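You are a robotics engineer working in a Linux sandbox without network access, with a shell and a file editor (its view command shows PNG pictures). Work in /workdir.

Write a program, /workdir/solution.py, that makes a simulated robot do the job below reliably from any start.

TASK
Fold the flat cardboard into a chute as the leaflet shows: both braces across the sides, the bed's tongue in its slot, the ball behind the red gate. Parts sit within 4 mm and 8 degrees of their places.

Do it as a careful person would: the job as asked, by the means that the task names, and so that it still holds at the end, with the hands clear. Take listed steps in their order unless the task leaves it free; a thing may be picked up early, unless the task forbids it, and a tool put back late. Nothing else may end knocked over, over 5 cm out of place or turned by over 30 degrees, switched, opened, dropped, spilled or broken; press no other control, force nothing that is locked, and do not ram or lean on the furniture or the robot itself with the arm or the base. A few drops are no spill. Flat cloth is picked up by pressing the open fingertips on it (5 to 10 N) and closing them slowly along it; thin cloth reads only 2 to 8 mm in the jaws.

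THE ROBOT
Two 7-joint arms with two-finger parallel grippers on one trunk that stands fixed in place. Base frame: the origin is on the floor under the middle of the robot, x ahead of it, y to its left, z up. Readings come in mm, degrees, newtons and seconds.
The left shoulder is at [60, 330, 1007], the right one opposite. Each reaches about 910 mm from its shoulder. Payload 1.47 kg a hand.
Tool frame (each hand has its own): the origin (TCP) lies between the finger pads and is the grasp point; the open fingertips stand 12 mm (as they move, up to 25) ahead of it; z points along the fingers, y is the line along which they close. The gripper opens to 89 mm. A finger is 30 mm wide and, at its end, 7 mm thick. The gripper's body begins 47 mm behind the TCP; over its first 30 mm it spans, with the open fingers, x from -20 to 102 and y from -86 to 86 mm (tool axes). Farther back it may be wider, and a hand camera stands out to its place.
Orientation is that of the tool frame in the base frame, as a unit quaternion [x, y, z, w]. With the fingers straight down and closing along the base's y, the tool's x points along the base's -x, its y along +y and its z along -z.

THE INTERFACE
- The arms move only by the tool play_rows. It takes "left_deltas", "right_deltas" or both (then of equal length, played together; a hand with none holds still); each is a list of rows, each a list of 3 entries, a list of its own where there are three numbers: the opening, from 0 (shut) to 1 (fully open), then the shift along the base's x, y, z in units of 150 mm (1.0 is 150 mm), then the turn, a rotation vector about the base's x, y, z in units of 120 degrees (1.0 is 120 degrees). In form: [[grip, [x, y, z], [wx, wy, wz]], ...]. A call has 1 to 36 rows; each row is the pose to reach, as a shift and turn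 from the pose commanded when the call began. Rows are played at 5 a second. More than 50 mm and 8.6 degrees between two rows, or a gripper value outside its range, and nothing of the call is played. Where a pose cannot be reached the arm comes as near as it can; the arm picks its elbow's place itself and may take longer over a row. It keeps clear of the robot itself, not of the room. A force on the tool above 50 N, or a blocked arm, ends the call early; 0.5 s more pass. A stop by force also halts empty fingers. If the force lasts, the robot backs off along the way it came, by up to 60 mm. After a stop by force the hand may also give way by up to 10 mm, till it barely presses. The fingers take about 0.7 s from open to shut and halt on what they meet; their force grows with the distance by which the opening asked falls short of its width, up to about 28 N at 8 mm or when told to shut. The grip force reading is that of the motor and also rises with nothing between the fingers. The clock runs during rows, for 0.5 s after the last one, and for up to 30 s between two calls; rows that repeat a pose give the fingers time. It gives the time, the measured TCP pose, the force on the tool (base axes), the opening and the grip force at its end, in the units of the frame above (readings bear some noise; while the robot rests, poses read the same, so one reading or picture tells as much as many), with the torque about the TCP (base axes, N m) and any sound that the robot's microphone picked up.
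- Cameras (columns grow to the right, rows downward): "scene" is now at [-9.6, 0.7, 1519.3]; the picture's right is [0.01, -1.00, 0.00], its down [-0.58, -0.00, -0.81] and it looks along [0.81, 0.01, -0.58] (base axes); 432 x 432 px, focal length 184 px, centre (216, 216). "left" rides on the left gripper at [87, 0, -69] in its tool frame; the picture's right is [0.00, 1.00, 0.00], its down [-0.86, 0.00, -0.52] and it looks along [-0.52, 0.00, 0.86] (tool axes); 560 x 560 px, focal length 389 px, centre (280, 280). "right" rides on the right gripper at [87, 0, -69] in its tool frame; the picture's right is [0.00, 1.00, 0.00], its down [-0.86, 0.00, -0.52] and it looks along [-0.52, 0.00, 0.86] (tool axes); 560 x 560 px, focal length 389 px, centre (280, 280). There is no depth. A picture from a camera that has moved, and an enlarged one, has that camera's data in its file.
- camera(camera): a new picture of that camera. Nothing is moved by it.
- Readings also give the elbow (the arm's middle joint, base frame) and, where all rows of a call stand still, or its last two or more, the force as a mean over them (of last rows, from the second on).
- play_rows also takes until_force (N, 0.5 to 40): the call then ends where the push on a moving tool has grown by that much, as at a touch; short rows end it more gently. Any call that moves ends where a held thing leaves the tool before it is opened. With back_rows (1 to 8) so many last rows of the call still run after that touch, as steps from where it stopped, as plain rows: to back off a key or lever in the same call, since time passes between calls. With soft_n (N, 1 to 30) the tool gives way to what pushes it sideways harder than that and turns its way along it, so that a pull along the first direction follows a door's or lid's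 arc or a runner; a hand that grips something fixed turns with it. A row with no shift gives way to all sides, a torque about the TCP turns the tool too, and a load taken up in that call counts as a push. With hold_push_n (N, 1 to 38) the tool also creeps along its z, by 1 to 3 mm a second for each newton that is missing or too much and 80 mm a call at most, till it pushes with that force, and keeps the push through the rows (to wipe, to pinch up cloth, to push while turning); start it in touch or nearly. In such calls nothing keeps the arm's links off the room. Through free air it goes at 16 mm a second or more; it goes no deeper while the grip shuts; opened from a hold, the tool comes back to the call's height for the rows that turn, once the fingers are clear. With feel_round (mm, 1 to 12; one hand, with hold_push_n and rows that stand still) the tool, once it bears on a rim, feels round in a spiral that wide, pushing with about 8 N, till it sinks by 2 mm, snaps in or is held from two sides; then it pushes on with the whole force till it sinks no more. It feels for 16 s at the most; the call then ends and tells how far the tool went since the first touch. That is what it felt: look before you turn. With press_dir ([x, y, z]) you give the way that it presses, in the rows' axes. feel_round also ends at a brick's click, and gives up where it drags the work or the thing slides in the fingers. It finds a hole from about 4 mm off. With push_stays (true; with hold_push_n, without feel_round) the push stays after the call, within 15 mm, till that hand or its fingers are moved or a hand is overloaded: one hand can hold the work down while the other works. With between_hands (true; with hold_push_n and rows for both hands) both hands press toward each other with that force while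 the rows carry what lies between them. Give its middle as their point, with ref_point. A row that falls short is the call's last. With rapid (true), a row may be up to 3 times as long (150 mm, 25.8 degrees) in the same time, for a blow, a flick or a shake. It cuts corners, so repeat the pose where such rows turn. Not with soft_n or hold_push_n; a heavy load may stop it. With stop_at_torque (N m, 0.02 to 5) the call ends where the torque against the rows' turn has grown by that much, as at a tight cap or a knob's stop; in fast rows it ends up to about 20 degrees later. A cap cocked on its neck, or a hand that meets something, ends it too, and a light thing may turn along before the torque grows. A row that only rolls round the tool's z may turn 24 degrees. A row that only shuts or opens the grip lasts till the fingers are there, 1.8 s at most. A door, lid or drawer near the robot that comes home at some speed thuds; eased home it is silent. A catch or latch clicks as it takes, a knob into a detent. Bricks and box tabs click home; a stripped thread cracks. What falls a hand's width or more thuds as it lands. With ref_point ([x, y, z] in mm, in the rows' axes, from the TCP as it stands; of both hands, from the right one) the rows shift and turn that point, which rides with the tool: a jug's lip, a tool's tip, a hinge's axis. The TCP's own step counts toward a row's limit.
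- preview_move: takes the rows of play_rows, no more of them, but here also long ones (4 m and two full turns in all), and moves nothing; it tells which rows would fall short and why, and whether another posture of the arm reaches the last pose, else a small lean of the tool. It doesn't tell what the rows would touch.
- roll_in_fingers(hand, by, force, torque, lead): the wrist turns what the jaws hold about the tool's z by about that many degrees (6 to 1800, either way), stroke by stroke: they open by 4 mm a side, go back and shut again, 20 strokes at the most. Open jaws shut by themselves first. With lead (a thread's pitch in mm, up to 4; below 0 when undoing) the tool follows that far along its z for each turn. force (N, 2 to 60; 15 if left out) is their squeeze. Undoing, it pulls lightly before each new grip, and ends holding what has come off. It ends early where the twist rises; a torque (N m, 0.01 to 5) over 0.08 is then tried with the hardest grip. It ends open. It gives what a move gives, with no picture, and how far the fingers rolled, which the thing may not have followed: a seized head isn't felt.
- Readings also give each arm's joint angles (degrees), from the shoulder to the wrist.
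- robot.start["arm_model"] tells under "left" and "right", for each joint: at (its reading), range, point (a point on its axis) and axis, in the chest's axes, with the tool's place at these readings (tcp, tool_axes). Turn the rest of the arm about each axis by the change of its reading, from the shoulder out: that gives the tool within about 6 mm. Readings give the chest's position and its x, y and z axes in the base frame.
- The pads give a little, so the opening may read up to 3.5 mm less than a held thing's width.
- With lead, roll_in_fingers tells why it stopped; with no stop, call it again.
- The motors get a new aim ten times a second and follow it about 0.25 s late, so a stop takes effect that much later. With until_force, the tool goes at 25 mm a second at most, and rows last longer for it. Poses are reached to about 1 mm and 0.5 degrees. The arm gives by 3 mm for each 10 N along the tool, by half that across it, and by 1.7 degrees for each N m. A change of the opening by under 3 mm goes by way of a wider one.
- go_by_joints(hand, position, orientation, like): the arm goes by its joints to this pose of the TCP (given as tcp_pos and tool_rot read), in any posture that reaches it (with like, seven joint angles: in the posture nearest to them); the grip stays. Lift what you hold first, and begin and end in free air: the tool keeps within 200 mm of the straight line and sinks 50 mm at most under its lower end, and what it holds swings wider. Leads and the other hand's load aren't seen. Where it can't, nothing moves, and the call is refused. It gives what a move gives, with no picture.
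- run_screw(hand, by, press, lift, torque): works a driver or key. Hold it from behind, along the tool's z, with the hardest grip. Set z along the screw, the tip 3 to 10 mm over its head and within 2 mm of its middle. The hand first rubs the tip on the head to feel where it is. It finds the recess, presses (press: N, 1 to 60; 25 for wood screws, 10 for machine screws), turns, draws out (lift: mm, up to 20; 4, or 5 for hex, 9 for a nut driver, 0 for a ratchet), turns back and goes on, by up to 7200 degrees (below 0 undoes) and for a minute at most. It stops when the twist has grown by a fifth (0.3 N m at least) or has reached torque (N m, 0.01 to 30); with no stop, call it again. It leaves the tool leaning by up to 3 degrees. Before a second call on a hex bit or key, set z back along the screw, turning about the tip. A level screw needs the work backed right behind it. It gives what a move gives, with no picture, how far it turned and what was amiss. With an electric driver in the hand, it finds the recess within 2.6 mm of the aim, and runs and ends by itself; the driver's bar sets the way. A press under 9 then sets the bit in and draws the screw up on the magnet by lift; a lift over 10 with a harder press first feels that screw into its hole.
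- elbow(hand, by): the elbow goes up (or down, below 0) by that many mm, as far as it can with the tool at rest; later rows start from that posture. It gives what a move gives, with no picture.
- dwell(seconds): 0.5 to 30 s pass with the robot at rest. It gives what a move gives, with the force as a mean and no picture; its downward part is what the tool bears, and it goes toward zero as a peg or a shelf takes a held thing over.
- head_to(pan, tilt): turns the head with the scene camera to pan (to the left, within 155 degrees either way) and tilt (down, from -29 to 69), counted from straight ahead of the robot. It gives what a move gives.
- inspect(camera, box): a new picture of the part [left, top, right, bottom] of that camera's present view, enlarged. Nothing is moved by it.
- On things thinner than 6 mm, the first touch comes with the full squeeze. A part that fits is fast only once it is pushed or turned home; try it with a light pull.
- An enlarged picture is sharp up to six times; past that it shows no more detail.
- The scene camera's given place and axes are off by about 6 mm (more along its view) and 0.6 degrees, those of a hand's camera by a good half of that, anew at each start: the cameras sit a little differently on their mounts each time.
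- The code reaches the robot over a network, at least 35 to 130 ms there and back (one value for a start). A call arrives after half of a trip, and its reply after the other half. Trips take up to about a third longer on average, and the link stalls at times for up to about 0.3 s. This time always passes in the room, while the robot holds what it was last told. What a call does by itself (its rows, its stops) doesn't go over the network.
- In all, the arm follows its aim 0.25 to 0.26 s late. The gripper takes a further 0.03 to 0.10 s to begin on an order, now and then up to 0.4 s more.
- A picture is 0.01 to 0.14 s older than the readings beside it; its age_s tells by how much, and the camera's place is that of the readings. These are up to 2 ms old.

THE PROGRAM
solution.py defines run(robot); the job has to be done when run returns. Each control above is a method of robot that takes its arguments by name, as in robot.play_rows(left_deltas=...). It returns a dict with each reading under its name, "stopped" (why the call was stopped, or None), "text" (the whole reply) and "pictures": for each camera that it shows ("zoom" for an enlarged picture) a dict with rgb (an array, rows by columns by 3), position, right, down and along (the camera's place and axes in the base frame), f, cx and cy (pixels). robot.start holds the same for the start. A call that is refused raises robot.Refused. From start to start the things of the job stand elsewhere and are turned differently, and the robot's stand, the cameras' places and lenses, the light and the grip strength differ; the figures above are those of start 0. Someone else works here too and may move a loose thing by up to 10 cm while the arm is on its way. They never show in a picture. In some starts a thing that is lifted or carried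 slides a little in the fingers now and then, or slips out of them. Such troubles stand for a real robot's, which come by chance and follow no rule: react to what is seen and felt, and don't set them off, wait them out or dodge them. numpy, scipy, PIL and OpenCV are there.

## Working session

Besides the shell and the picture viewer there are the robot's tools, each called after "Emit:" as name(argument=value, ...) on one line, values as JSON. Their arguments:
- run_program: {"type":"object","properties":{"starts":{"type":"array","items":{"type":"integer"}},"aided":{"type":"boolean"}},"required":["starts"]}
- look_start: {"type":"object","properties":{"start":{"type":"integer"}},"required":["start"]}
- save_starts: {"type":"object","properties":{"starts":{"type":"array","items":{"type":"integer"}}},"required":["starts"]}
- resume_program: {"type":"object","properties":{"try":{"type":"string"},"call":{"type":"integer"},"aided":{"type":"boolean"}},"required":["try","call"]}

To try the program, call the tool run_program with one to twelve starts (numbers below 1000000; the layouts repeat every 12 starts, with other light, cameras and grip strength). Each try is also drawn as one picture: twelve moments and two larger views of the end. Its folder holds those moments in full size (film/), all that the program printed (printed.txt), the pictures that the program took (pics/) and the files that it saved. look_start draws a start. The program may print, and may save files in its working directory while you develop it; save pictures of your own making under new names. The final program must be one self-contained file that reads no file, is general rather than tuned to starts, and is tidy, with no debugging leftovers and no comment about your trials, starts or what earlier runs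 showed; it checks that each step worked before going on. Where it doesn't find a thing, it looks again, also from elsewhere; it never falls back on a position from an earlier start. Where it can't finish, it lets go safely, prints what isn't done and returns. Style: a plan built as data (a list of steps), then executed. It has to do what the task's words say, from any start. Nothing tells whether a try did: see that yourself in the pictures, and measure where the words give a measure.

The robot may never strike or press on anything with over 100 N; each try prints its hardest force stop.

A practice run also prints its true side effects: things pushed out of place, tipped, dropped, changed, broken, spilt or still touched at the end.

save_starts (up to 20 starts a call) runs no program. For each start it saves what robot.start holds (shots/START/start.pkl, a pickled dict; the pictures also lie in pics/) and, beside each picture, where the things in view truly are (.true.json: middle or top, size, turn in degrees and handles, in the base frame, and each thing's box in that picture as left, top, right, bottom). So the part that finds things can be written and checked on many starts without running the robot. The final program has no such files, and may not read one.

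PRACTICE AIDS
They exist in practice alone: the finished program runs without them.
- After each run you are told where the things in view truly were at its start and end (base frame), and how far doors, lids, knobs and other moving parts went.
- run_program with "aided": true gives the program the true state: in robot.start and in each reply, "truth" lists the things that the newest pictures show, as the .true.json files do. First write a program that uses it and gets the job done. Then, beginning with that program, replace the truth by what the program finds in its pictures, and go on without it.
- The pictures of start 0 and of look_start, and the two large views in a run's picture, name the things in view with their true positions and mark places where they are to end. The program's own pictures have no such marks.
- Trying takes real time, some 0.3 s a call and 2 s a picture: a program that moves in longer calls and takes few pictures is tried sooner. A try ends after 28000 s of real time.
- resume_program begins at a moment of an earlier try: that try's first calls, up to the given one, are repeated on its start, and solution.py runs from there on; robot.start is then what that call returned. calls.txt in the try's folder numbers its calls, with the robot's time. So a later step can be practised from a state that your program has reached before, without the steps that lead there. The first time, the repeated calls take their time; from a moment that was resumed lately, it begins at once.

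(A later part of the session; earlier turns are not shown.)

```bash
cd /workdir && cat src/c_arm.py src/d_eye.py
```

```text
# -------------------------------------------------------------------------------------- arms

OPEN = 88.7
HALF_FINGER = 15.0
LEAST_ELBOW_BEND = 25
PINCH_MARGIN = 12
CAMERA_PLACE, CAMERA_AHEAD, CAMERA_DOWN = vec(87, 0, -69), vec(-0.516, 0, 0.857), vec(-0.857, 0, -0.516)


class Setback(Exception):
    """A move or a look did not go as planned."""


def finger_reach(opening):
    """How far the fingertips stand ahead of the TCP."""
    return float(np.interp(opening, [0, 20, 45, 66, 78, OPEN], [24.4, 24.8, 23.0, 19.8, 16.8, 12.5]))


def hand_axes(facing, lean=0):
    """Fingers down with the camera's side toward the heading facing, then leaning that way."""
    return rz(facing) @ ry(-lean) @ np.diag([1.0, -1.0, -1.0])


def clearance(points, opening):
    """How far the gripper keeps from points, given in its axes from between the fingertips; below 0 it hits them."""
    x, y, back = points[:, 0], abs(points[:, 1]), -points[:, 2]
    fingers = np.max([abs(x) - HALF_FINGER, opening / 2 - y, y - opening / 2 - 7 - 0.5 * back, 4.5 - back], 0)
    body = np.max([-20 - x, x - 102, y - np.where(x < 35, 86, 45), 60 - back], 0)
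    return min(fingers.min(), body.min())


class Link:
    """The robot, with its latest readings."""

    def __init__(self, robot):
        self.robot = robot
        self.readings = dict(robot.start)

    def call(self, control, **arguments):
        try:
            reply = getattr(self.robot, control)(**arguments)
        except self.robot.Refused as refusal:
            raise Setback(f"{control} was refused: {refusal}") from None
        self.readings.update(reply)
        return reply

    def wait(self, seconds):
        self.call("dwell", seconds=seconds)


class Arm:
    """One arm, and the pose and opening that it was last told to take."""

    def __init__(self, link, name):
        self.link, self.name = link, name
        self.model = link.readings["arm_model"][name]
        self.chest = vec(*link.readings["chest position"])
        self.shoulder = self.chest + self.model["point"][0]
        self.opening = min(self.width, OPEN)
        self.heard_click = self.pressing = False
        self.adopt_readings()

    @property
    def width(self):
        return self.link.readings[self.name + "_width"]

    @property
    def measured(self):
        return vec(*self.link.readings[self.name + "_tcp_pos"])

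    def adopt_readings(self):
        self.position = self.measured
        self.axes = Rotation.from_quat(self.link.readings[self.name + "_tool_rot"]).as_matrix()

    def settle(self):
        self.link.wait(1)
        self.adopt_readings()

    def bearing(self, point):
        return heading(point - self.shoulder)

    def forward(self, joints):
        origin, axes = self.chest, np.eye(3)
        for angle, at, point, axis in zip(joints, self.model["at"], self.model["point"], self.model["axis"]):
            step = turn(axis, angle - at)
            origin, axes = origin + axes @ (point - step @ point), axes @ step
        return origin + axes @ self.model["tcp"], axes @ np.transpose(self.model["tool_axes"])

    def posture(self, position, axes):
        """Joint angles for the pose with the elbow up and the wrist untwisted, or None if out of reach."""
        def misses(joints):
            at, turned = self.forward(joints)
            return np.concatenate([at - position, 300 * (turned - axes).ravel(), (0.04, 0.015) * joints[[2, 4]]])

        low, high = np.transpose(self.model["range"]) + [[3], [-3]]
        low[3] = LEAST_ELBOW_BEND
        base = self.bearing(position) * np.sign(self.model["axis"][0][2])
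        tries = []
        for wrist in (60, -30):
            seed = min((vec(base, 10, 0, 110, 0, wrist, roll) for roll in (-120, -40, 40, 120)),
                       key=lambda joints: np.linalg.norm(misses(joints)[3:]))
            tries.append(least_squares(misses, seed, bounds=(low, high), max_nfev=40))
        best = min(tries, key=lambda found: found.cost)
        return best.x if np.linalg.norm(best.fun[:-2]) < 1.5 else None

    def reaches(self, position, axes):
        return self.posture(position, axes) is not None

    def travel(self, position, axes, like=None):
        """Goes through free air to the pose: by the joints, or else in a straight line."""
        like = self.posture(position, axes) if like is None else like
        if like is None:
            raise Setback(f"the {self.name} hand can't reach {position.round()}")
        try:
            reply = self.link.call("go_by_joints", hand=self.name, position=position.tolist(), like=list(map(float, like)),
                                   orientation=Rotation.from_matrix(axes).as_quat().tolist())
        except Setback:
            self.move(position, axes)
            return
        self.position, self.axes = position, axes
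        if reply["stopped"]:
            self.adopt_readings()
            raise Setback(reply["stopped"])

    def play(self, poses, **options):
        """Plays (position, axes, opening) poses as rows. True if a touch that was asked for ended them."""
        for first in range(0, len(poses), 36):
            batch = poses[first:first + 36]
            rows = [[float(np.clip(opening / OPEN, 0, 1)), ((position - self.position) / 150).tolist(),
                     (rotation_vector(axes @ self.axes.T) / 120).tolist()] for position, axes, opening in batch]
            reply = self.link.call("play_rows", **{self.name + "_deltas": rows}, **options)
            self.position, self.axes, self.opening = batch[-1]
            self.heard_click |= "heard: click" in reply["text"]
            yielding = self.pressing or "hold_push_n" in options
            self.pressing = "hold_push_n" in options
            short = "out of reach" in reply["text"] or not yielding and math.dist(self.measured, self.position) > 15
            if reply["stopped"] or short or yielding:
                self.adopt_readings()
            if "as much as was asked" in (reply["stopped"] or ""):
                return True
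            if reply["stopped"] or short:
                raise Setback(reply["stopped"] or f"the {self.name} hand fell short")
        return False

    def move(self, position=None, axes=None, opening=None, step=40, rest=0, **options):
        """Goes straight to the pose in rows of at most step mm, then stands still for rest rows."""
        shift = np.zeros(3) if position is None else position - self.position
        swing = np.zeros(3) if axes is None else rotation_vector(axes @ self.axes.T)
        change = 0 if opening is None else opening - self.opening
        count = max(1, math.ceil(np.linalg.norm(shift) / step), math.ceil(np.linalg.norm(swing) / min(8, step / 5 + 1)))
        poses = [(self.position + shift * share, turn_by(swing * share) @ self.axes, self.opening + change * share)
                 for share in np.arange(1, count + 1) / count]
        try:
            return self.play(poses + poses[-1:] * rest, **options)
        except Setback as setback:
            # The hand that only steadies the card may lose touch with it, which does no harm.
            if "held thing left" not in str(setback) or f"({self.name} hand)" in str(setback):
                raise
            return self.move(*poses[-1], step, rest, **options)

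    def shift(self, offset, **options):
        return self.move(self.position + offset, **options)

    def touch(self, position, force, step=4):
        """Goes slowly toward the position. True if it met something on the way."""
        return self.move(position, step=step, until_force=force)

    def grip(self, opening):
        self.move(opening=opening, rest=3)

    def pinch(self, tips, axes, width, margin=PINCH_MARGIN):
        """Sets the fingertips down at tips to both sides of something flat, and closes them along the surface."""
        down, wide = axes[:, 2], min(width + margin, OPEN)
        self.move(tips - down * (finger_reach(wide) + 8), axes, opening=wide, step=25, rest=1)
        self.touch(tips - down * (finger_reach(wide) - 5), 3)
        self.shift(down * (finger_reach(wide) - finger_reach(width + 1) + 0.3), opening=width + 4, rest=1)
        self.grip(width - 4)
        if self.width < width - 3.5:
            self.grip(wide)
            raise Setback(f"the {self.name} hand's pinch missed")

    def rise_to(self, height):
        """Goes straight up, or also inward where the arm's reach calls for it."""
        if self.position[2] < height:
            goal = vec(*self.position[:2], height)
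            inward = (self.shoulder - goal) * (0.1, 0.1, 0)
            self.move(goal if self.reaches(goal, self.axes) else goal + inward, step=12)


# ------------------------------------------------------------------------ keeping things in sight

# Spots on the table to look down on when a thing is searched for, the nearest first.
SURVEY = [vec(x, y, TABLE) for x, y in ((640, 200), (640, -100), (640, 450), (800, 100), (620, -300))]
BALL_HEIGHT = TABLE + BALL_RADIUS + 5    # between lying on the table and on the board


class Scene:
    """What is known of the things on the table, kept up to date with the left hand's camera."""

    def __init__(self, link, arm):
        self.link, self.arm = link, arm
        self.mount = np.zeros(7)
        self.card = self.board = self.ball = None
        self.standing = list(PLATES)
        self.fitted = []
        self.latched = False
        self.first_views = []

    def snap(self):
        self.link.wait(0.5)
        return View(self.link.call("camera", camera="left")["pictures"]["left"], self.mount)

    def view(self, point, distance, facing, lean):
        """A picture of the point, leaning the hand further where the arm's reach calls for it."""
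        for more in (0, 12, 24, 36):
            axes = hand_axes(facing, lean + more)
            position = point - axes @ (CAMERA_PLACE + distance * (CAMERA_AHEAD - 0.2 * CAMERA_DOWN))
            like = self.arm.posture(position, axes)
            if like is not None:
                self.arm.travel(position, axes, like)
                return self.snap()
        raise Setback(f"there is no view of {point.round()}")

    def view_from_robot(self, point, distance, swing=0, lean=31):
        return self.view(point, distance, self.arm.bearing(point) + swing, lean)

    def chute_solids(self, values):
        card = Card(*values)
        return card.solids() + [(plate.shape, card.seat(plate)) for plate in self.fitted]

    def board_solids(self, without=None):
        """The holders and the plates that stand in them."""
        if self.board is None:
            return []
        return self.board.holders() + [(p.shape, self.board.stand(p)) for p in self.standing if p is not without]

    def search_table(self, thing, model, guesses, spread, colour, near=None):
        """Finds a large thing anywhere on the table; guesses hold its values after x and y."""
        spots = SURVEY if near is None else sorted(SURVEY, key=lambda spot: np.linalg.norm(spot - near))
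        for spot in spots:
            view = self.view_from_robot(spot, 480)
            for point, _ in view.blobs(view.classes == colour, TABLE, 8000)[:2]:
                starts = []
                for guess in guesses:
                    start = vec(*point[:2], *guess)
                    for middle, _ in view.blobs(view.silhouette(model(start)), TABLE, 0)[:1]:
                        start[:2] += (point - middle)[:2]
                    starts.append(start)
                found = fit(model, starts, spread, [view], LOOKS[colour])
                if found.good:
                    return found.values, view
        raise Setback(f"the {thing} is not to be found")

    def find_flat_card(self):
        """Finds the card, and from several views of it, how the camera sits on its mount."""
        def flat(values):
            return Card(*values[:3], 0, 0, 0, 0).solids()

        def flat_through_mount(values):
            for view in views:
                view.remount(values[3:])
            return flat(values)

        place, first = self.search_table("cardboard", flat, [(yaw,) for yaw in range(-150, -29, 30)], (20, 20, 12), BROWN)
        middle = Card(*place, 0, 0, 0, 0).frame.at(-30, 0, 0)
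        views = [first] + [self.view(middle, 320, facing, lean) for facing, lean in ((-60, 10), (0, 25), (90, 0))]
        found = refine(flat_through_mount, (*place, *self.mount), (20, 20, 5, 4, 4, 4, 0.5, 0.5, 0.5, 0.2),
                       views, LOOKS[BROWN], reaches=(12, 8, 4, 3, 3))
        if not found.good:
            raise Setback("the views of the cardboard don't agree")
        flat_through_mount(found.values)
        self.card, self.mount, self.first_views = Card(*found.values[:3], 0, 0, 0, 0), found.values[3:], views

    def is_table(self, points):
        """Whether the first views showed the table, or the card on it, at all these points."""
        return np.any([np.isin(view.colour_at(points), (GREEN, BROWN)) for view in self.first_views], axis=0).all()

    def find_board(self):
        """Updates the board's place, and gives a view of it that shows the plates' faces."""
        def model(values):
            return Board(*values).solids()

        for lost in (self.board is None, True):
            if lost:
                near = self.card.frame.at(300, 0, 0)
                place, _ = self.search_table("parts board", model, [(-30,), (0,), (30,)], (20, 20, 12), BLUE, near)
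                self.board = Board(*place)
            view = self.view(self.board.frame.origin, 320, self.board.yaw - 65, 52)
            found = fit(model, [self.board], (15, 15, 6), [view], LOOKS[BLUE])
            if found.good:
                self.board = Board(*found.values)
                return view
        raise Setback("the parts board can't be made out")

    def board_rise(self, held, likely):
        """How far the board is off the table, seen from where the hand is."""
        def model(values):
            return [(shape, Frame(frame.origin + UP * values[3], frame.axes)) for shape, frame in Board(*values[:3]).solids()]

        found = fit(model, [(*self.board, 0), (*self.board, likely)], (3, 3, 1, 4), [self.snap()], LOOKS[BLUE], held)
        return found.values[3] if found.good else 0

    def fit_card(self, views, guesses, spread, known=()):
        found = fit(self.chute_solids, guesses, spread, views, LOOKS[BROWN], self.board_solids() + list(known))
        return Card(*found.values) if found.good else None

    def observe_card(self, expected=None, strip=False, known=()):
        """Measures the card, which is as it was last seen or else as expected; searches if it is neither."""
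        guesses = [self.card] + ([expected] if expected else [])
        sides, strip_folds = 3 if self.fitted else 10, 0.5 if self.latched else 9
        spread = (10, 10, 4, sides, sides, strip_folds, strip_folds)
        for searched in (False, True):
            frame, facing = guesses[-1].frame, guesses[-1].yaw + 90
            views = [self.view(frame.at(-40, 0, 20), 340, facing + 70, 0),
                     self.view(frame.at(-250, 0, 60), 460, facing, 20) if strip else
                     self.view(frame.at(-50, 0, 20), 340, facing, 15)]
            card = self.fit_card(views, guesses, spread, known)
            if card:
                self.card = card
                return card
            if not searched:
                shapes = [(guess.yaw + swing, *guess[3:]) for guess in guesses for swing in (-25, 0, 25)]
                wide = 2 * vec(*spread)
                guesses = [Card(*self.search_table("cardboard", self.chute_solids, shapes, wide, BROWN, frame.origin)[0])]
        raise Setback("the cardboard's folds can't be made out")

    def confirm_card(self, known=(), tolerance=12):
        """Checks from where the hand is that the card lies where it did, and corrects its place."""
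        found = self.fit_card([self.snap()], [self.card], (tolerance / 3, tolerance / 3, 1, 1, 1, 1, 1), known)
        if not found or math.dist(found[:2], self.card[:2]) > tolerance:
            raise Setback("the cardboard has moved")
        self.card = self.card._replace(x=found.x, y=found.y, yaw=found.yaw)
        return self.card

    def surroundings(self, plate):
        return self.chute_solids(self.card) + self.board_solids(without=plate)

    def obstacles(self, plate):
        """Points on all that stands around the plate."""
        points = [frame.origin + shape.points @ frame.axes.T[:2] + frame.axes[:, 2] * shape.thickness * depth
                  for shape, frame in self.surroundings(plate) + self.board.solids() for depth in (-0.5, 0, 0.5)]
        if self.ball is not None:
            points += [self.ball + BALL.points @ spanned(rz(a)[:, 0], UP).T[:2] for a in range(0, 180, 20)]
        return np.vstack(points)

    def confirm_plate(self, plate, frame, views):
        """Checks from where the hand is that the plate stands where it did, and corrects its frame."""
        found = fit_plate(plate, [frame], (2, 2, 0.5, 1, 1, 1), views + [self.snap()], self.surroundings(plate), False)
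        if not found:
            raise Setback(f"the {plate.name} has moved")
        return found

    def find_plate(self, plate, last_seen):
        """The plate's frame, and the views that show it: in its holder, or wherever it has come to lie."""
        views = [self.find_board()]
        known = self.surroundings(plate)
        frame = fit_plate(plate, [self.board.stand(plate)], (8, 3, 2, 2, 3, 2), views, known)
        if frame:
            return frame, views
        self.ball = fit_ball(views[0], BALL_HEIGHT)
        last_seen = self.board.frame.origin if last_seen is None else last_seen
        area = cv2.contourArea(np.float32(plate.shape.corners))
        spots = [self.board.frame.origin, self.card.frame.origin] + SURVEY
        for spot in sorted(spots, key=lambda s: np.linalg.norm(s - last_seen))[:5]:
            view = self.view_from_robot(spot, 440)
            unexplained = (view.evidence(LOOKS[BROWN], known) > 0) & (view.classes == plate.colour)
            patches = [point for point, size in view.blobs(unexplained, BOARD_TOP, area / 8) if size < 1.6 * area]
            for point in sorted(patches, key=lambda p: np.linalg.norm(p - last_seen))[:3]:
                if np.linalg.norm(point - last_seen) > 400:
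                    continue
                views = [self.view_from_robot(point, 280, swing, lean) for swing, lean in ((-35, 45), (15, 20))]
                poses = [rz(a) for a in range(0, 360, 45)] + [spanned(rz(a)[:, 0], UP) for a in range(0, 180, 45)]
                guesses = [Frame(point + UP * axes[2, 1] * plate.height / 3 - axes[:, 1] * plate.height / 2, axes)
                           for axes in poses]
                frame = fit_plate(plate, guesses, (10, 10, 7, 14, 14, 20), views, known)
                if frame:
                    return frame, views
        raise Setback(f"the {plate.name} is not to be found")

    def find_ball(self):
        ball = fit_ball(self.find_board(), BALL_HEIGHT)
        for spot in sorted(SURVEY, key=lambda s: np.linalg.norm(s - self.board.frame.origin)):
            if ball is None:
                ball = fit_ball(self.view_from_robot(spot, 480), BALL_HEIGHT)
        if ball is None:
            raise Setback("the ball is not to be found")
        return ball
```

```bash
cd /workdir && sed -n 1,330p src/e_job.py
```

```text
# ----------------------------------------------------------------------------------- the job

# The hands' stations: place, axes, and for the right one a posture that keeps its elbow in from the wall.
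LEFT_PARKED = vec(480, 380, 1100), hand_axes(0, 15)
RIGHT_TUCKED = vec(450, -200, 1080), hand_axes(150), (15, -12, 0, 112, 0, 80, -132)
RIGHT_PARKED = vec(335, -290, 1080), hand_axes(150), (-10, -38, 16, 132, 9, 86, -146)
RIGHT_READY = vec(500, -20, 980), hand_axes(90, 45), (23, 10, 0, 115, 57, 51, -104)

CREASE_X, WORK_X = 610, 550     # the card is creased at most so far ahead, and built up so far ahead
WORK_GAP = 320                  # and so far to the left of the board
PRESS_DOWN = [0, 0, -1]


def wing_pose(plate, frame, lean, rise=0):
    """The left hand's pose that holds the near wing of a plate in this frame, raised by so much."""
    along, up, normal = frame.axes.T
    axes = np.column_stack([along, -normal, up]) @ hand_axes(0, lean)
    corner = frame.at(plate.wing[0], plate.wing[1] + 2 * HALF_FINGER * sin(lean), 0)
    return corner + UP * rise - axes @ vec(HALF_FINGER, 0, finger_reach(0)), axes


def edge_grasps(plate, frame, obstacles):
    """Ways to pinch a lying plate by its top and bottom edges as (tips, axes, width), the clearest first."""
    along = frame.axes[:, 0]
    closing = unit(np.cross(UP, along))
    rim = frame.origin + plate.shape.points @ frame.axes.T[:2]
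    rated = []
    for offset, sign, lean in itertools.product((0, 10, -10, 20, -20, 32, -32), (1, -1), (0, 12, -12, 24, -24)):
        between = rim[abs(plate.shape.points[:, 0] - offset) < HALF_FINGER - 2]
        across = between @ closing
        level = spanned(sign * along, -sign * closing)
        tips = frame.at(offset, 0, 0)
        tips = tips + closing * ((across.max() + across.min()) / 2 - tips @ closing)
        tips = tips + level[:, 2] * (np.max((between - tips) @ level[:, 2]) + 1.5)
        axes = level @ ry(lean)
        tips = tips + axes[:, 0] * HALF_FINGER * np.sign(lean) * 0.5 - level[:, 2] * HALF_FINGER * sin(abs(lean)) * 1.5
        width = np.ptp(across) + 2
        room = min(clearance(Frame(tips, axes).local(obstacles), width + PINCH_MARGIN), 3)
        rated.append((room - abs(offset) / 25 - abs(lean) / 10, (tips, axes, width)))
    return [grasp for score, grasp in sorted(rated, key=lambda item: -item[0]) if score > -6]


class Job:
    def __init__(self, robot):
        self.link = Link(robot)
        self.left, self.right = Arm(self.link, "left"), Arm(self.link, "right")
        self.scene = Scene(self.link, self.left)
        self.right_station = None
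        self.right_grips = None     # "floor" or "sides" while the right hand steadies the card
        self.held = None            # the plate or ball in the left hand
        self.lean = 0               # of the left hand against the plate that it holds
        self.expected = None        # the card as the last action should have left it
        self.last_held_at = None
        self.crease_place = self.work_place = None

    # ---- the right hand steadies the card

    def park_right(self):
        self.release_card()
        if self.right_station is None:
            self.right.travel(*RIGHT_TUCKED)
        if self.right_station is not RIGHT_PARKED:
            self.right.travel(*RIGHT_PARKED)
            self.right_station = RIGHT_PARKED

    def bring_right(self):
        if self.right_station is not RIGHT_READY:
            self.right_station = RIGHT_READY
            self.right.travel(*RIGHT_READY)

    def hold_floor(self, u, v=0):
        """Presses the card's floor onto the table with the shut fingers."""
        card, right = self.scene.card, self.right
        axes = hand_axes(card.yaw + 180, 45)
        spot = card.frame.at(u, v, 0) - axes @ vec(2 - HALF_FINGER, 0, finger_reach(0))
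        self.bring_right()
        right.move(spot + UP * 90, axes, opening=0)
        self.right_grips = "floor"
        right.move(spot + UP * 12, rest=1)
        if not right.touch(spot - UP * 6, 5):
            raise Setback("the right hand found nothing to hold down")
        right.move(rest=4, hold_push_n=28, press_dir=PRESS_DOWN, push_stays=True)

    def at_low_end(self, u, z, opening=OPEN):
        """The right hand's pose with a finger to each side of the chute."""
        card = self.scene.card
        axes = hand_axes(card.yaw + 180, 45)
        return card.frame.at(u, 0, z) - axes @ vec(HALF_FINGER, 0, finger_reach(opening)), axes, opening

    def squeeze_sides(self, width):
        """Holds both sides upright from the chute's low end."""
        right = self.right
        self.bring_right()
        right.move(*self.at_low_end(150, 110))
        self.right_grips = "sides"
        right.move(*self.at_low_end(135, 28), rest=1)
        right.move(*self.at_low_end(101, 23), step=6)
        right.play([self.at_low_end(101, 23, w) for w in [*np.linspace(85, width, 8), width, width]])

    def release_card(self):
        right, grips = self.right, self.right_grips
        self.right_grips = None
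        if grips == "floor":
            right.shift(UP * 34, step=7)
            right.settle()
            right.shift(self.scene.card.frame.axes @ vec(150, 0, 70))
        elif grips == "sides":
            right.move(*self.at_low_end(101, 23), rest=2)
            right.move(*self.at_low_end(140, 30), step=8)
            right.move(*self.at_low_end(195, 115))

    # ---- finding the work

    def survey(self):
        scene = self.scene
        self.left.travel(*LEFT_PARKED)
        self.park_right()
        scene.find_flat_card()
        scene.find_board()
        y = max(scene.card.y, scene.board.y + WORK_GAP)
        for x in range(WORK_X, CREASE_X, 5):
            if scene.is_table(vec(*[(x - HALF_FLOOR - 8, y + along, TABLE) for along in range(-130, 131, 26)])):
                break
        self.work_place = Card(x, y, -90, 0, 0, 0, 0)
        self.crease_place = self.work_place._replace(x=float(np.clip(scene.card.x, x, CREASE_X)))

    def has_surveyed(self):
        return self.work_place is not None

    def observe(self, strip=False):
        expected, self.expected = self.expected, None
        return self.scene.observe_card(expected, strip, self.held_solids())

    def slide_card(self):
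        """Slides the flat card under the fingertips to where both hands reach it well."""
        left, card, goal = self.left, self.scene.card, self.crease_place

        def pose(place, z):
            return place.frame.at(-85, 0, z + finger_reach(55)), hand_axes(place.yaw + 90)

        left.travel(*pose(card, 150))
        card = self.scene.confirm_card()
        left.move(*pose(card, 12), opening=55, rest=1)
        left.touch(pose(card, -5)[0], 3)
        left.move(rest=2, hold_push_n=8, press_dir=PRESS_DOWN)
        self.expected = Card(*goal[:3], *card[3:])
        position, axes = pose(goal, 0)
        left.move(vec(*position[:2], left.position[2]), axes, step=8, hold_push_n=8, press_dir=PRESS_DOWN)
        left.shift(UP * 30, step=6)
        left.shift(UP * 100)

    def card_is_placed(self):
        card = self.observe()
        return math.dist(card[:2], self.crease_place[:2]) < 20 and abs(card.yaw - self.crease_place.yaw) < 9

    # ---- folding the sides

    def crease_wall(self):
        """Pinches the long strip by its edges and bends it up, so that the back wall stays off the table."""
        left, card = self.left, self.scene.card
        left.travel(card.frame.at(-350, 0, 190), hand_axes(card.yaw + 180))
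        self.hold_floor(75)
        card = self.scene.confirm_card()
        axes = hand_axes(card.yaw + 180, card.wall)
        hinge = card.frame.at(-HALF_LENGTH, 0, 1.5)
        left.pinch(card.frame.at(-HALF_LENGTH - 220 * cos(card.wall), 0, 220 * sin(card.wall)), axes, STRIP_WIDTH, 20)
        bends = [turn(card.frame.axes[:, 1], a) for a in np.linspace(0, 75 - card.wall, 20)[1:]]
        self.expected = card._replace(wall=23)
        left.play([(hinge + bend @ (left.position - hinge), bend @ axes, left.opening) for bend in bends])
        self.link.wait(8)
        left.grip(75)
        left.shift(UP * 60)
        left.move(card.frame.at(-200, 0, 300), axes)
        self.release_card()

    def wall_is_creased(self):
        return self.observe(strip=True).wall > 15

    def rock(self, frame, side, angle):
        """Tips the held card over one side's fold, which creases it against the table."""
        left = self.left
        hinge, start = frame.at(0, side * HALF_FLOOR, 1.5), (left.position, left.axes, left.opening)
        poses = []
        for a in np.linspace(0, angle, angle // 6 + 2)[1:]:
            tip = turn(frame.axes[:, 0], -side * a)
            poses.append((hinge + tip @ (left.position - hinge) + UP * min(3, a / 10), tip @ left.axes, left.opening))
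        left.play(poses + poses[-1:] * 10 + poses[-2::-1] + [start])

    def crease_sides(self):
        """Takes the card by its back wall, rocks it over each side's fold and draws it to the work place."""
        left, card = self.left, self.scene.card

        def grasp(height):
            axes = hand_axes(card.yaw + 180, card.wall)
            spot = card.frame.at(-HALF_LENGTH - 58 * cos(card.wall), 0, 1.5 + 58 * sin(card.wall))
            return spot - axes[:, 2] * height, axes

        self.park_right()
        left.travel(*grasp(130))
        card = self.scene.confirm_card()
        left.move(*grasp(9), opening=75, step=20, rest=1)
        left.grip(30)
        if not 44 < left.width < 56:
            raise Setback("the fingers missed the back wall")
        self.expected = card._replace(near=max(card.near, 19))
        if card.near < 13:
            self.rock(card.frame, NEAR, 50)
        goal = self.work_place.frame
        swing = goal.axes @ card.frame.axes.T
        self.expected = Card(*self.work_place[:3], self.expected.near, max(card.far, 17), card.wall, card.bed)
        left.move(goal.origin + swing @ (left.position - card.frame.origin) + UP, swing @ left.axes, step=12)
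        left.shift(-UP)
        if card.far < 13:
            self.rock(goal, FAR, 43)
        left.grip(75)
        left.shift(left.axes[:, 2] * -100)

    def sides_are_creased(self):
        card = self.observe()
        return min(card.near, card.far) >= 13 and math.dist(card[:2], self.work_place[:2]) < 25

    def fold_side(self, side):
        """Pushes a side up by its edge and well past upright, since it springs back."""
        left = self.left
        self.hold_floor(80, -side * 12)
        card = self.scene.confirm_card()
        u, first = -30, card.side(side)
        radius = side_height(u - 6)
        axes = hand_axes(card.yaw + 90 - side * 10)

        def place(out, z):
            return card.frame.at(u, side * (HALF_FLOOR + HALF_FINGER + out), z + finger_reach(0))

        def height(angle):
            return 3 + 0.85 * radius * (sin(angle) - sin(min(first, 18)))

        left.move(place(radius * cos(first) + 8, 170), axes, opening=0)
        left.move(place(radius * cos(first) + 8, min(height(first), 58)))
        self.expected = card._replace(**{"near" if side == NEAR else "far": 68})
        if first < 58:
            left.move(place(radius * cos(first) + 1, height(first)))
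            left.play([(place(radius * cos(a) - 1 - 5 * (a - first) / (60 - first), height(a)), axes, 0)
                       for a in np.linspace(first, 60, 19)[1:]])
        left.move(place(0, 58), step=8)
        left.touch(place(-45, 58), 2.5, step=8)
        self.link.wait(20)
        left.move(place(35, 70), step=15)
        left.move(place(50, 180), step=20)
        self.release_card()

    def side_is_folded(self, side):
        return self.observe().side(side) > 61

    # ---- taking up a brace or the gate

    def held_solids(self):
        if self.held not in PLATES:
            return []
        position, axes = wing_pose(self.held, Frame(np.zeros(3), np.eye(3)), self.lean)
        swing = self.left.axes @ axes.T
        return [(self.held.shape, Frame(self.left.position - swing @ position, swing))]

    def hand_is_empty(self):
        return self.left.width < (2 * BALL_RADIUS - 6 if self.held is BALL else 1.5)

    def check_hold(self):
        if self.hand_is_empty():
            raise Setback("the left hand is empty")
        self.last_held_at = self.left.position

    def grip_wing(self, plate, frame, views):
        """Takes hold of an upright plate by its near wing."""
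        left = self.left
        if frame.axes[0, 0] < 0:
            frame = Frame(frame.origin, frame.axes * (-1, 1, -1))
        above = plate.height - plate.wing[1] + 33
        for self.lean in range(plate.lean, 49, 2):
            if all(left.reaches(*wing_pose(plate, frame, self.lean, rise)) for rise in (above, 0)):
                break
        left.travel(*wing_pose(plate, frame, self.lean, above))
        left.move(opening=26)
        frame = self.scene.confirm_plate(plate, frame, views)
        along, _, normal = frame.axes.T
        if abs(normal[2]) < sin(6):
            # A plate that is held askew, or leaning away from the board's middle, jams in its holder.
            inward = np.sign(normal @ (self.scene.board.frame.origin - frame.origin))
            normal = unit(normal * (1, 1, 0) - UP * sin(0.5) * inward)
            along = unit(along - normal * (along @ normal))
            up = np.cross(normal, along)
            frame = Frame(frame.at(0, plate.height / 2, 0) - up * plate.height / 2, spanned(along, up))
        left.move(*wing_pose(plate, frame, self.lean), step=15, rest=1)
        left.grip(0)
        self.held = plate
        self.check_hold()

    def lift_from_holder(self):
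        left = self.left
        left.shift(UP * 16, step=4)
        left.shift(UP * 14)
        if self.scene.board_rise(self.held_solids(), 30) > 10:
            left.shift(UP * -30, step=4)
            left.grip(26)
            raise Setback("the part sticks in its holder")
        left.shift(UP * 50, step=20)

    @property
    def clear_spot(self):
        """The free strip of table between the chute and the board."""
        card, board = self.scene.card, self.scene.board
        return vec(max(card.x, self.work_place.x + 20), (card.y - HALF_LENGTH + board.y + 85) / 2, TABLE)

    def lay_out(self, plate, frame):
        """Picks a fallen plate up by its edges and lays it flat on the clear spot."""
        grasps = edge_grasps(plate, frame, self.scene.obstacles(plate))
        for arm, (tips, axes, width) in itertools.product((self.left, self.right), grasps[:12]):
            if all(arm.reaches(tips - axes[:, 2] * back, axes) for back in (110, 20)):
                break
        else:
            raise Setback(f"the {plate.name} lies where it can't be pinched")
        if arm is self.right:
            self.left.travel(*LEFT_PARKED)
            self.bring_right()
        arm.travel(tips - axes[:, 2] * 110, axes)
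        arm.pinch(tips, axes, width)
        arm.shift(axes[:, 2] * -90, step=10)
        lean = np.degrees(np.arcsin(axes[2, 0]))
        facing = 0 if axes[0, 0] > -0.3 else 180
        arm.travel(self.clear_spot + UP * 150, hand_axes(facing, lean))
```

```bash
cd /workdir && sed -n 331,800p src/e_job.py; cat dev.py; cat x1.py
```

```text
        self.last_held_at = self.clear_spot
        arm.move(self.clear_spot + UP * 60)
        arm.touch(self.clear_spot + UP * 10, 3)
        arm.grip(min(width + 16, OPEN))
        arm.shift(UP * 160)
        self.park_right()

    def hand_over(self, plate, frame):
        """The right hand pinches the flat plate by its edges and holds it upright for the left."""
        right = self.right
        axes = hand_axes(heading(frame.axes[:, 1]) - 90)
        offset = 6
        tips = frame.at(0, plate.height / 2, 0) * (1, 1, 0) + UP * TABLE + axes[:, 0] * offset
        self.left.travel(*LEFT_PARKED)
        self.bring_right()
        right.travel(tips - axes[:, 2] * 150, axes)
        right.pinch(tips, axes, plate.height)
        right.shift(UP * 150, step=15)
        tips = self.clear_spot + UP * 200
        axes = turn((1, 0, 0), 80) @ hand_axes(0)
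        right.travel(tips - axes[:, 2] * finger_reach(right.width), axes)
        upright = spanned(axes[:, 0], -axes[:, 1])
        self.grip_wing(plate, Frame(tips - upright @ vec(offset, plate.height / 2, -1.5), upright), [])
        right.grip(min(plate.height + 16, OPEN))
        right.shift(axes[:, 2] * -80, step=20)
        self.park_right()

    def fetch(self, plate):
        self.park_right()
        for _ in range(3):
            frame, views = self.scene.find_plate(plate, self.last_held_at)
            middle = frame.at(0, plate.height / 2, 0)
            if frame.axes[2, 1] > cos(40):
                self.grip_wing(plate, frame, views)
                return self.lift_from_holder()
            if abs(frame.axes[2, 2]) > cos(7) and math.dist(middle, self.clear_spot) < 45:
                return self.hand_over(plate, frame)
            self.lay_out(plate, frame)
        raise Setback(f"the {plate.name} can't be taken up")

    # ---- fitting a brace or the gate

    def fit_in(self, plate):
        """Fetches a plate and slides it down into the sides' slits."""
        left, scene = self.left, self.scene

        def over_slits(rise, along=0, across=0):
            seat = scene.card.seat(plate)
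            return wing_pose(plate, Frame(seat.at(along, 0, across), seat.axes), self.lean, rise)

        aloft = max(plate.drop + 45, 140 - plate.seat)
        if self.held is not plate:
            self.fetch(plate)
            left.move(*over_slits(aloft - 30, along=140), step=25)
        self.check_hold()
        left.move(*over_slits(aloft), step=20)
        if not scene.fitted:
            scene.confirm_card(self.held_solids())
            self.squeeze_sides(58)
            scene.card = scene.card._replace(near=90, far=90)
        left.move(*over_slits(plate.drop + 45))
        scene.confirm_card(self.held_solids())
        along, across, rise = 0, 0, plate.drop + 22
        alongs, acrosses = iter((2.5, -3, 4.5, -6)), iter((2.5, -2.5, 5, -5))
        while True:
            self.check_hold()
            seated, _ = over_slits(0, along, across)
            left.move(*over_slits(rise, along, across), rest=1)
            left.touch(seated, 6, step=5)
            short = left.position[2] - seated[2]
            if short < 24:
                break
            # It stands either on the sides' rim beside the slits, or with its tab on a slit's end.
            rise = short + 10
            left.move(*over_slits(rise, along, across), step=5)
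            if short > plate.drop - 10:
                across = next(acrosses, None)
            else:
                along = next(alongs, None)
            if along is None or across is None:
                raise Setback(f"the {plate.name} doesn't go into its slits")
        self.held = None
        left.grip(20)
        left.shift(left.axes[:, 2] * -40)
        left.shift(UP * 150)
        self.park_right()

    def is_home(self, plate):
        """Presses the plate home, and feels whether its top edge is where it should be."""
        left, scene = self.left, self.scene
        if self.held is plate:
            self.observe()
            return False
        scene.fitted.append(plate)
        try:
            card = self.observe()
        finally:
            scene.fitted.remove(plate)
        top = card.seat(plate).at(0, plate.height + finger_reach(0), 0)
        above = card.frame.at(plate.slit, 0, 240)
        left.travel(above, hand_axes(card.yaw + 90))
        left.move(opening=0)
        left.move(top + UP * (plate.drop + 15), rest=1)
        left.touch(top - UP * 8, 4)
        home = abs(left.measured[2] - top[2]) < 3.5 and min(card.near, card.far) > 83
        left.move(above)
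        if home:
            scene.fitted.append(plate)
            scene.standing.remove(plate)
            self.last_held_at = None
        return home

    # ---- the bed

    def lay_bed(self):
        """Pushes the strip up by its end and over, so that it folds into the back wall and the bed."""
        left = self.left
        self.hold_floor(75)
        card = self.observe(strip=True)
        axes = hand_axes(card.yaw + 180)

        def place(u, z):
            return card.frame.at(u - HALF_FINGER, 0, z + finger_reach(0))

        def sweep(centre, angles, radii, drop=0):
            left.play([(place(centre[0] - r * cos(a), centre[1] + r * sin(a) - drop), axes, 6)
                       for a, r in zip(angles, radii)])

        slope = card.wall + card.bed
        end = WALL_LENGTH * vec(cos(card.wall), sin(card.wall)) + BED_LENGTH * vec(cos(slope), sin(slope))
        first, length = heading(end), np.linalg.norm(end)
        self.expected = card._replace(wall=71, bed=60)
        left.travel(place(-HALF_LENGTH - end[0] - 15, end[1] + 70), axes)
        left.move(place(-HALF_LENGTH - end[0] - 15, end[1] - 30), opening=6)
        if first < 112:
            angles = np.linspace(first, 112, 36)
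            sweep((-HALF_LENGTH, 0), angles, length - np.interp(angles, (24, 60, 90), (1, 13, 23)), drop=30)
        wall_top = (-100, 81)
        sweep(wall_top, np.linspace(112, 140, 16), np.linspace(200, 150, 16))
        self.release_card()
        sweep(wall_top, np.linspace(140, 190, 20), [150] * 20)
        left.touch(left.position - UP * 40, 3)
        self.scene.card = card._replace(wall=112, bed=85)
        self.scene.confirm_card(tolerance=25)
        self.latch_tongue(-1, [25] + [4] * 7, 11)

    def latch_tongue(self, way, strokes, beyond):
        """Draws the bed along under the fingers till its tongue clicks into the slot, and a little beyond."""
        left, along = self.left, self.scene.card.frame.axes[:, 0]

        def draw(distance, force):
            left.shift(along * way * distance, step=2.5, hold_push_n=force, press_dir=PRESS_DOWN)

        self.squeeze_sides(56)
        left.heard_click = False
        for stroke in strokes:
            if not left.heard_click:
                draw(stroke, 4)
        draw(beyond, 5)
        self.scene.card = self.scene.card._replace(wall=90, bed=109)
        left.shift(UP * 30, step=5)
        left.shift(UP * 150)
        self.park_right()

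    def tongue_looks_home(self):
        card = self.scene.card
        return -3.3 < card.wall - 90 < 5 and abs(card.wall + card.bed - 199) < 7

    def bed_is_latched(self):
        self.observe()
        self.scene.latched |= self.tongue_looks_home()
        return self.tongue_looks_home()

    def reseat_tongue(self):
        """Presses the bed down and latches it again, should its tongue have come out."""
        left, card = self.left, self.scene.card
        if not self.tongue_looks_home():
            left.travel(card.frame.at(40, 0, 220), hand_axes(card.yaw + 180))
            left.move(card.frame.at(40, 0, 90), opening=6)
            left.touch(card.frame.at(40, 0, 40), 3)
            self.latch_tongue(1 if card.wall < 90 else -1, [3] * 8, 5)

    # ---- the ball

    def fetch_ball(self):
        left = self.left
        self.park_right()
        ball = self.scene.find_ball()
        for lean in (25, 35, 45):
            axes = hand_axes(left.bearing(ball), lean)
            if left.reaches(ball, axes):
                break
        left.travel(ball - axes[:, 2] * 110, axes)
        left.move(opening=72)
        ball = fit_ball(self.scene.snap(), ball[2])
        if ball is None:
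            raise Setback("the ball has moved")
        left.move(ball - axes[:, 2] * 60)
        left.move(ball - axes[:, 2] * 6, step=15, rest=1)
        left.grip(30)
        self.held = BALL
        self.check_hold()
        left.shift(axes[:, 2] * -20 + UP * 100, step=20)

    def place_ball(self):
        """Sets the ball down lightly on the bed behind the gate; a push would unlatch the tongue."""
        left, card = self.left, self.scene.card
        if self.held is not BALL:
            self.fetch_ball()
        self.check_hold()
        left.move(card.frame.at(-96, 0, 220), hand_axes(card.yaw + 90), step=25)
        frame = self.scene.confirm_card().frame
        self.check_hold()
        left.move(frame.at(-96, 0, 130), step=20, rest=1)
        left.touch(frame.at(-96, 0, 110), 2, step=1.5)
        self.held = None
        left.grip(50)
        left.shift(UP * 60, step=10)
        left.shift(UP * 100)

    def ball_is_behind_gate(self):
        card = self.observe()
        ball = None if self.held is BALL else fit_ball(self.scene.snap(), TABLE + 93)
        if ball is None:
            return False
        u, v, _ = card.frame.local(ball)
        return -110 < u < GATE.slit and abs(v) < 15

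    # ---- after a setback

    def back_off(self):
        """Lets go of the card and takes both hands up, keeping hold of a loose part."""
        left = self.left
        left.adopt_readings()
        if self.held is not None and (self.hand_is_empty() or left.opening > left.width):
            self.held = None
        if self.held is None and left.width > 1.5:
            left.grip(min(left.width + 20, OPEN))
        for arm in (left,) if self.right_grips else (left, self.right):
            arm.adopt_readings()
            arm.rise_to(TABLE + 220)
        self.park_right()

    def put_down(self):
        """Sets what the left hand holds on the table beside the chute."""
        if self.held is not None:
            left = self.left
            left.move(self.clear_spot + UP * 220)
            left.touch(self.clear_spot, 3, step=8)
            self.held = None
            left.grip(OPEN)
            left.shift(UP * 150)


Step = namedtuple("Step", "name action check arguments", defaults=[()])

PLAN = [
    Step("find the cardboard and the parts", Job.survey, Job.has_surveyed),
    Step("slide the cardboard within reach", Job.slide_card, Job.card_is_placed),
    Step("crease the back wall's fold", Job.crease_wall, Job.wall_is_creased),
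    Step("crease the sides' folds", Job.crease_sides, Job.sides_are_creased),
    Step("fold up the near side", Job.fold_side, Job.side_is_folded, (NEAR,)),
    Step("fold up the far side", Job.fold_side, Job.side_is_folded, (FAR,)),
    Step("fit the tall brace", Job.fit_in, Job.is_home, (TALL_BRACE,)),
    Step("fit the low brace", Job.fit_in, Job.is_home, (LOW_BRACE,)),
    Step("fold the bed over and latch its tongue", Job.lay_bed, Job.bed_is_latched),
    Step("fit the red gate", Job.fit_in, Job.is_home, (GATE,)),
    Step("set the ball behind the gate", Job.place_ball, Job.ball_is_behind_gate),
    Step("see that the tongue is still in its slot", Job.reseat_tongue, Job.bed_is_latched),
]
ATTEMPTS = 6


def carry_out(job, step):
    """Does a step till its check passes. False if it never does."""
    upset = False
    for _ in range(ATTEMPTS):
        try:
            if upset:
                job.back_off()
                if step.check(job, *step.arguments):
                    return True
            step.action(job, *step.arguments)
            if step.check(job, *step.arguments):
                return True
            upset = False
            print(f"{step.name}: the check failed")
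        except Setback as setback:
            upset = True
            print(f"{step.name}: {setback}")
    return False


def run(robot):
    job = Job(robot)
    for number, step in enumerate(PLAN):
        if not carry_out(job, step):
            for let_go in (job.back_off, job.put_down):
                try:
                    let_go()
                except Setback as setback:
                    print(f"letting go: {setback}")
            print("Not done: " + "; ".join(left_over.name for left_over in PLAN[number:]))
            return
    print("The chute is built and the ball is behind its gate.")
# development wrapper: logs calls, fits and truth
import sys,time,pickle,traceback
sys.path.insert(0,'/workdir')
import numpy as np
import main as M
np.set_printoptions(precision=1,suppress=True,linewidth=200)
T={}; SHOTS=[]; JOB=[]
def f1(x): return '['+' '.join('%.1f'%v for v in x)+']'
def tcard():
    k=T.get('fold-up chute'); g=lambda n:T.get('fold-up chute '+n,{}).get('now',0)
    return np.array([*k['centre'][:2],k['yaw'],g('near side'),g('far side'),g('back wall'),g('long bed')]) if k else np.zeros(7)
def install(robot):
    sys.stdout=open('log.txt','w',buffering=1); sys.stderr=sys.stdout
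    N=[0]
    call=M.Link.call
    def c(s,control,**a):
        try: r=call(s,control,**a)
        except M.Setback as e: print('  REFUSED',e); raise
        N[0]+=1
        for t in r.get('truth',[]): T[t['name']]=t
        if r.get('stopped') and 'as much as' not in r['stopped']: print('  STOP #%d'%N[0],r['stopped'][:110])
        for l in r['text'].split('\n'):
            if 'reach' in l or 'heard' in l: print('  ! #%d'%N[0],l[:140])
        for h in('left','right'):
            if np.linalg.norm(r.get(h+'_wrist_force',0))>36: print('  FORCE #%d'%N[0],h,r[h+'_wrist_force'])
        if control=='camera': SHOTS.append((N[0],r['pictures']['left'],dict(T),JOB[0].scene.mount.copy()))
        return r
    M.Link.call=c
    ini=M.Job.__init__
    def i(s,r): ini(s,r); JOB.append(s)
    M.Job.__init__=i
    ref=M.refine
    def rf(model,start,spread,views,looks,*a,**k):
        f=ref(model,start,spread,views,looks,*a,**k); v=f.values; who=[x.name for x in traceback.extract_stack()[:-1] if x.name not in('fit','fit_card','<genexpr>')][-1]
        e=''
        if 'card' in who and len(v)==7 or who=='search_table' and len(v)==7: e='err '+f1(v-tcard())
        elif who=='find_flat_card': e='err '+f1(v[:3]-tcard()[:3])
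        elif who=='fit_ball' and 'orange ball' in T: e='err '+f1(v-T['orange ball']['centre'])
        elif who=='fit_plate':
            n=[p.name for p in M.PLATES if p.shape is model(v)[0][0]][0]
            if n in T: e=n+' err '+f1(v[:3]-T[n]['centre'])
        print('  #%d %s %s %s s%.2f n%d%s'%(N[0],who,f1(v),e,f.support,f.count,'' if f.good else ' BAD')); return f
    M.refine=rf
    co=M.carry_out
    def carry(job,step):
        print('== #%d t=%.0f %s'%(N[0],job.link.readings['time'],step.name)); return co(job,step)
    M.carry_out=carry
    touch=M.Arm.touch
    def tc(s,p,*a,**k):
        r=touch(s,p,*a,**k); print('  #%d touch %s %s left %s w%.1f'%(N[0],s.name,r,f1(s.measured-p),s.width)); return r
    M.Arm.touch=tc
    play=M.Arm.play
    def pl(s,poses,**k):
        try: return play(s,poses,**k)
        except M.Setback as e:
            print('  #%d play failed %s miss %s F %s joints %s'%(N[0],s.name,f1(s.measured-poses[-1][0]),s.link.readings[s.name+'_wrist_force'],s.link.readings[s.name+'_joint angles'])); raise
    M.Arm.play=pl
def finish(): pickle.dump(SHOTS,open('shots.pkl','wb'))
def run(robot):
    install(robot)
    try: M.run(robot)
    finally: finish()

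def resume(robot,folder,call,step):
    """A job in the state that the earlier try had at the start of a step."""
    S=[s for s in pickle.load(open(f'/workdir/runs/{folder}/shots.pkl','rb')) if s[0]<=call]
    n=int(folder.split('start')[1])
    st=dict(robot.start)
    if 'arm_model' not in st:
        s0=pickle.load(open('/workdir/shots/%d/start.pkl'%(n%12),'rb')); st['arm_model']=s0['arm_model']
    class R:
        start=st; Refused=robot.Refused
        def __getattr__(s,k): return getattr(robot,k)
    install(robot); T.update(S[-1][2])
    job=M.Job(R()); sc=job.scene; sc.mount=S[-1][3]; sc.card=M.Card(*tcard())
    b=T['small parts board']; sc.board=M.Board(*b['centre'][:2],b['yaw']+90)
    job.work_place=M.Card(550,max(sc.card.y,sc.board.y+M.WORK_GAP),-90,0,0,0,0) if step<4 else sc.card
    names=[s.name for s in M.PLAN[:step]]
    sc.fitted=[p for p in M.PLATES if 'fit the '+p.name in names]; sc.standing=[p for p in M.PLATES if p not in sc.fitted]
    job.right_station=M.RIGHT_PARKED if np.linalg.norm(job.right.position-M.RIGHT_PARKED[0])<20 else M.RIGHT_READY
    for a in job.left,job.right:
        if a.opening<2: a.opening=0
    return job
def look(job,tag,cam='left',parts=()):
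    r=job.link.robot.camera(camera=cam)
    for t in r.get('truth',[]): T[t['name']]=t
    SHOTS.append((1000+len(SHOTS),r['pictures'][cam],dict(T),job.scene.mount.copy())); q=job.link.readings
    print('  >%d %s'%(SHOTS[-1][0],tag),'L',q['left_tcp_pos'],q['left_wrist_force'],q['left_ft_torque'],q['left_width'],'R',q['right_wrist_force'],q['right_width'],f1(tcard()),*[(T[p]['centre'],T[p].get('yaw'),T[p].get('tilt')) for p in parts if p in T])
from dev import *
def run(robot):
    job=resume(robot,'049_start10',187,7); L=job.left
    try:
        play=M.Arm.play
        def pl(s,poses,**k):
            r=play(s,poses,**k); look(job,s.name+str(len(poses))+str(list(k)[:1]),'right' if job.right_grips!='floor' else 'left'); return r
        M.Arm.play=pl
        job.lay_bed()
    finally: finish()
```

```bash
cd /workdir && cat k8.py k10.py ov.py br.sh last.sh sh.py; ls runs | tail -30; nproc
```

```text
import pickle,numpy as np,main as M
np.set_printoptions(precision=0,suppress=True,linewidth=200)
class R: start=pickle.load(open('shots/0/start.pkl','rb'))
L=M.Arm(M.Link(R),'left'); Rr=M.Arm(M.Link(R),'right')
B=[(651,-31,-2),(638,-136,1),(655,-136,-6),(670,-104,-1),(553,-33,-3),(691,-88,0),(662,-96,-12),(654,-140,-3),(554,-81,-4),(641,-195,9),(603,-39,-2),(674,-88,-8)]
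C=[(684,202,-98),(626,145,-93),(604,121,-102),(591,131,-109),(558,240,-93),(643,167,-95),(671,174,-95),(637,144,-86),(601,202,-109),(649,67,-92),(623,193,-88),(716,161,-91)]
if __name__=='__main__':
  print(L.model['range'])
  for lean in (30,35,45):
    p=M.TALL_BRACE._replace(lean=lean)
    for x in (560,600):
      for y in (130,300):
        print(lean,x,y,*[L.posture(*M.wing_pose(p,M.Card(x,y,-90,0,0,0,0).seat(p),r))[[1,2,3,4,5]] for r in (0,75,150)])
  for i,b in enumerate(B):
    o=[]
    for p in M.PLATES:
      for lean in range(10,60,3):
        q=p._replace(lean=lean)
        if all(L.reaches(*M.wing_pose(q,M.Board(*b).stand(q),r)) for r in (0,110)): break
      o.append(lean)
    print(i,o)
from k8 import *
def pose(p,fr,lean,rise,off,depth):
    along,up,normal=fr.axes.T
    axes=np.column_stack([along,-normal,up])@M.hand_axes(0,lean)
    return fr.at(off,p.height-depth,0)+M.UP*rise-axes[:,2]*24.4,axes
for i,b in enumerate(B):
    o=[]
    for p,d in zip(M.PLATES,(30,15,35)):
      r=[]
      for rises in ((0,45),(0,90)):
        for lean in range(0,60,4):
          if all(L.reaches(*pose(p,M.Board(*b).stand(p),lean,r_,-8,d)) for r_ in rises): break
        r.append(lean)
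      o.append(r)
    print(i,b,o)
for x in (550,600):
  for y in (125,300):
    for lean in (0,20,40):
      p=M.TALL_BRACE; print(x,y,lean,[L.reaches(*pose(p,M.Card(x,y,-90,0,0,0,0).seat(p),lean,r,-8,30)) for r in (30,150)],end=' | ')
    print()
import sys,pickle,numpy as np,cv2,main as M
from PIL import Image
np.set_printoptions(precision=1,suppress=True,linewidth=200)
PAL=np.uint8([[0,0,0],[60,160,90],[50,60,200],[170,120,70],[230,30,30],[255,160,0]])
def load(d): return {s[0]:s for s in pickle.load(open(f'runs/{d}/shots.pkl','rb'))}
def view(s): return M.View(s[1],s[3])
def draw(v,solids=(),cls=False,crop=None,z=1):
    im=(PAL[v.classes] if cls else np.uint8(v.rgb)).copy()
    if crop is not None:
        c=v.project(np.array(crop[0],float)); h=crop[1]; x0,y0=np.clip(c-h,0,560-2*h).astype(int); im=im[y0:y0+2*h,x0:x0+2*h]
    else: x0=y0=0; h=280
    z=420/(2*h); im=cv2.resize(im,(420,420),interpolation=cv2.INTER_LINEAR)
    for sh,fr in solids:
        for f in sh.faces:
            p=(v.project(fr.origin+f@fr.axes.T)-(x0,y0)+.5)*z-.5; cv2.polylines(im,[np.int32(p*16)],True,(0,255,255),1,cv2.LINE_AA,4)
    return im
def show(ims,c=3):
    while len(ims)%c: ims.append(ims[0]*0)
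    Image.fromarray(np.vstack([np.hstack(ims[i:i+c]) for i in range(0,len(ims),c)])).save('m.png')
def tboard(T): b=T['small parts board']; return M.Board(*b['centre'][:2],b['yaw']+90)
def tcard(T):
    k=T['fold-up chute']; g=lambda n:T.get('fold-up chute '+n,{}).get('now',0)
    return M.Card(*k['centre'][:2],k['yaw'],g('near side'),g('far side'),g('back wall'),g('long bed'))
#!/bin/bash
# brief logs of a run number: only troubles
for d in $(ls -d /workdir/runs/$1_start* | sort -V); do echo "--- $(basename $d)"; grep -v "^==" $d/log.txt | grep -E "BAD|FORCE|STOP|REFUSED|^[a-zA-Z]|failed|thud|Error|reach" | sed -e 's/\.0\([] ,]\)/\1/g' -e 's/  */ /g' | cut -c1-${2:-150} | uniq | head -${3:-14}; done
#!/bin/bash
d=$(ls -d /workdir/runs/* | sort -V | tail -${1:-1} | head -1); echo $d; cat $d/log.txt $d/printed.txt 2>/dev/null | sed -e 's/; the commanded pose.*//' -e 's/\.0\([],]\)/\1/g' -e 's/  */ /g' | cut -c1-${2:-180}
import sys,pickle,numpy as np
from PIL import Image,ImageDraw
d=sys.argv[1]; ns=list(map(int,sys.argv[2:])); S=pickle.load(open(f'runs/{d}/shots.pkl','rb'))
if not ns: print([s[0] for s in S]); sys.exit()
S=[s for s in S if s[0] in ns]; c=min(3,len(S)); w=420
im=Image.new('RGB',(c*w,-(-len(S)//c)*w))
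for i,s in enumerate(S):
    p=Image.fromarray(np.uint8(s[1]['rgb'])).resize((w,w)); ImageDraw.Draw(p).text((4,4),str(s[0]),fill='yellow'); im.paste(p,(i%c*w,i//c*w))
    print(s[0],np.round(s[1]['position']),{k:(v['centre'],v.get('yaw')) for k,v in s[2].items() if k in('small parts board','fold-up chute','orange ball','red gate')})
im.save('m.png')
053_start5
053_start6
053_start7
053_start8
053_start9
054_start0
054_start11
054_start18
054_start19
054_start8
054_start9
055_start0
055_start15
055_start3
055_start9
056_start0
056_start9
057_start0
058_start0
058_start11
058_start15
058_start25
058_start26
058_start28
058_start29
058_start3
058_start30
058_start31
058_start32
058_start9
2
```

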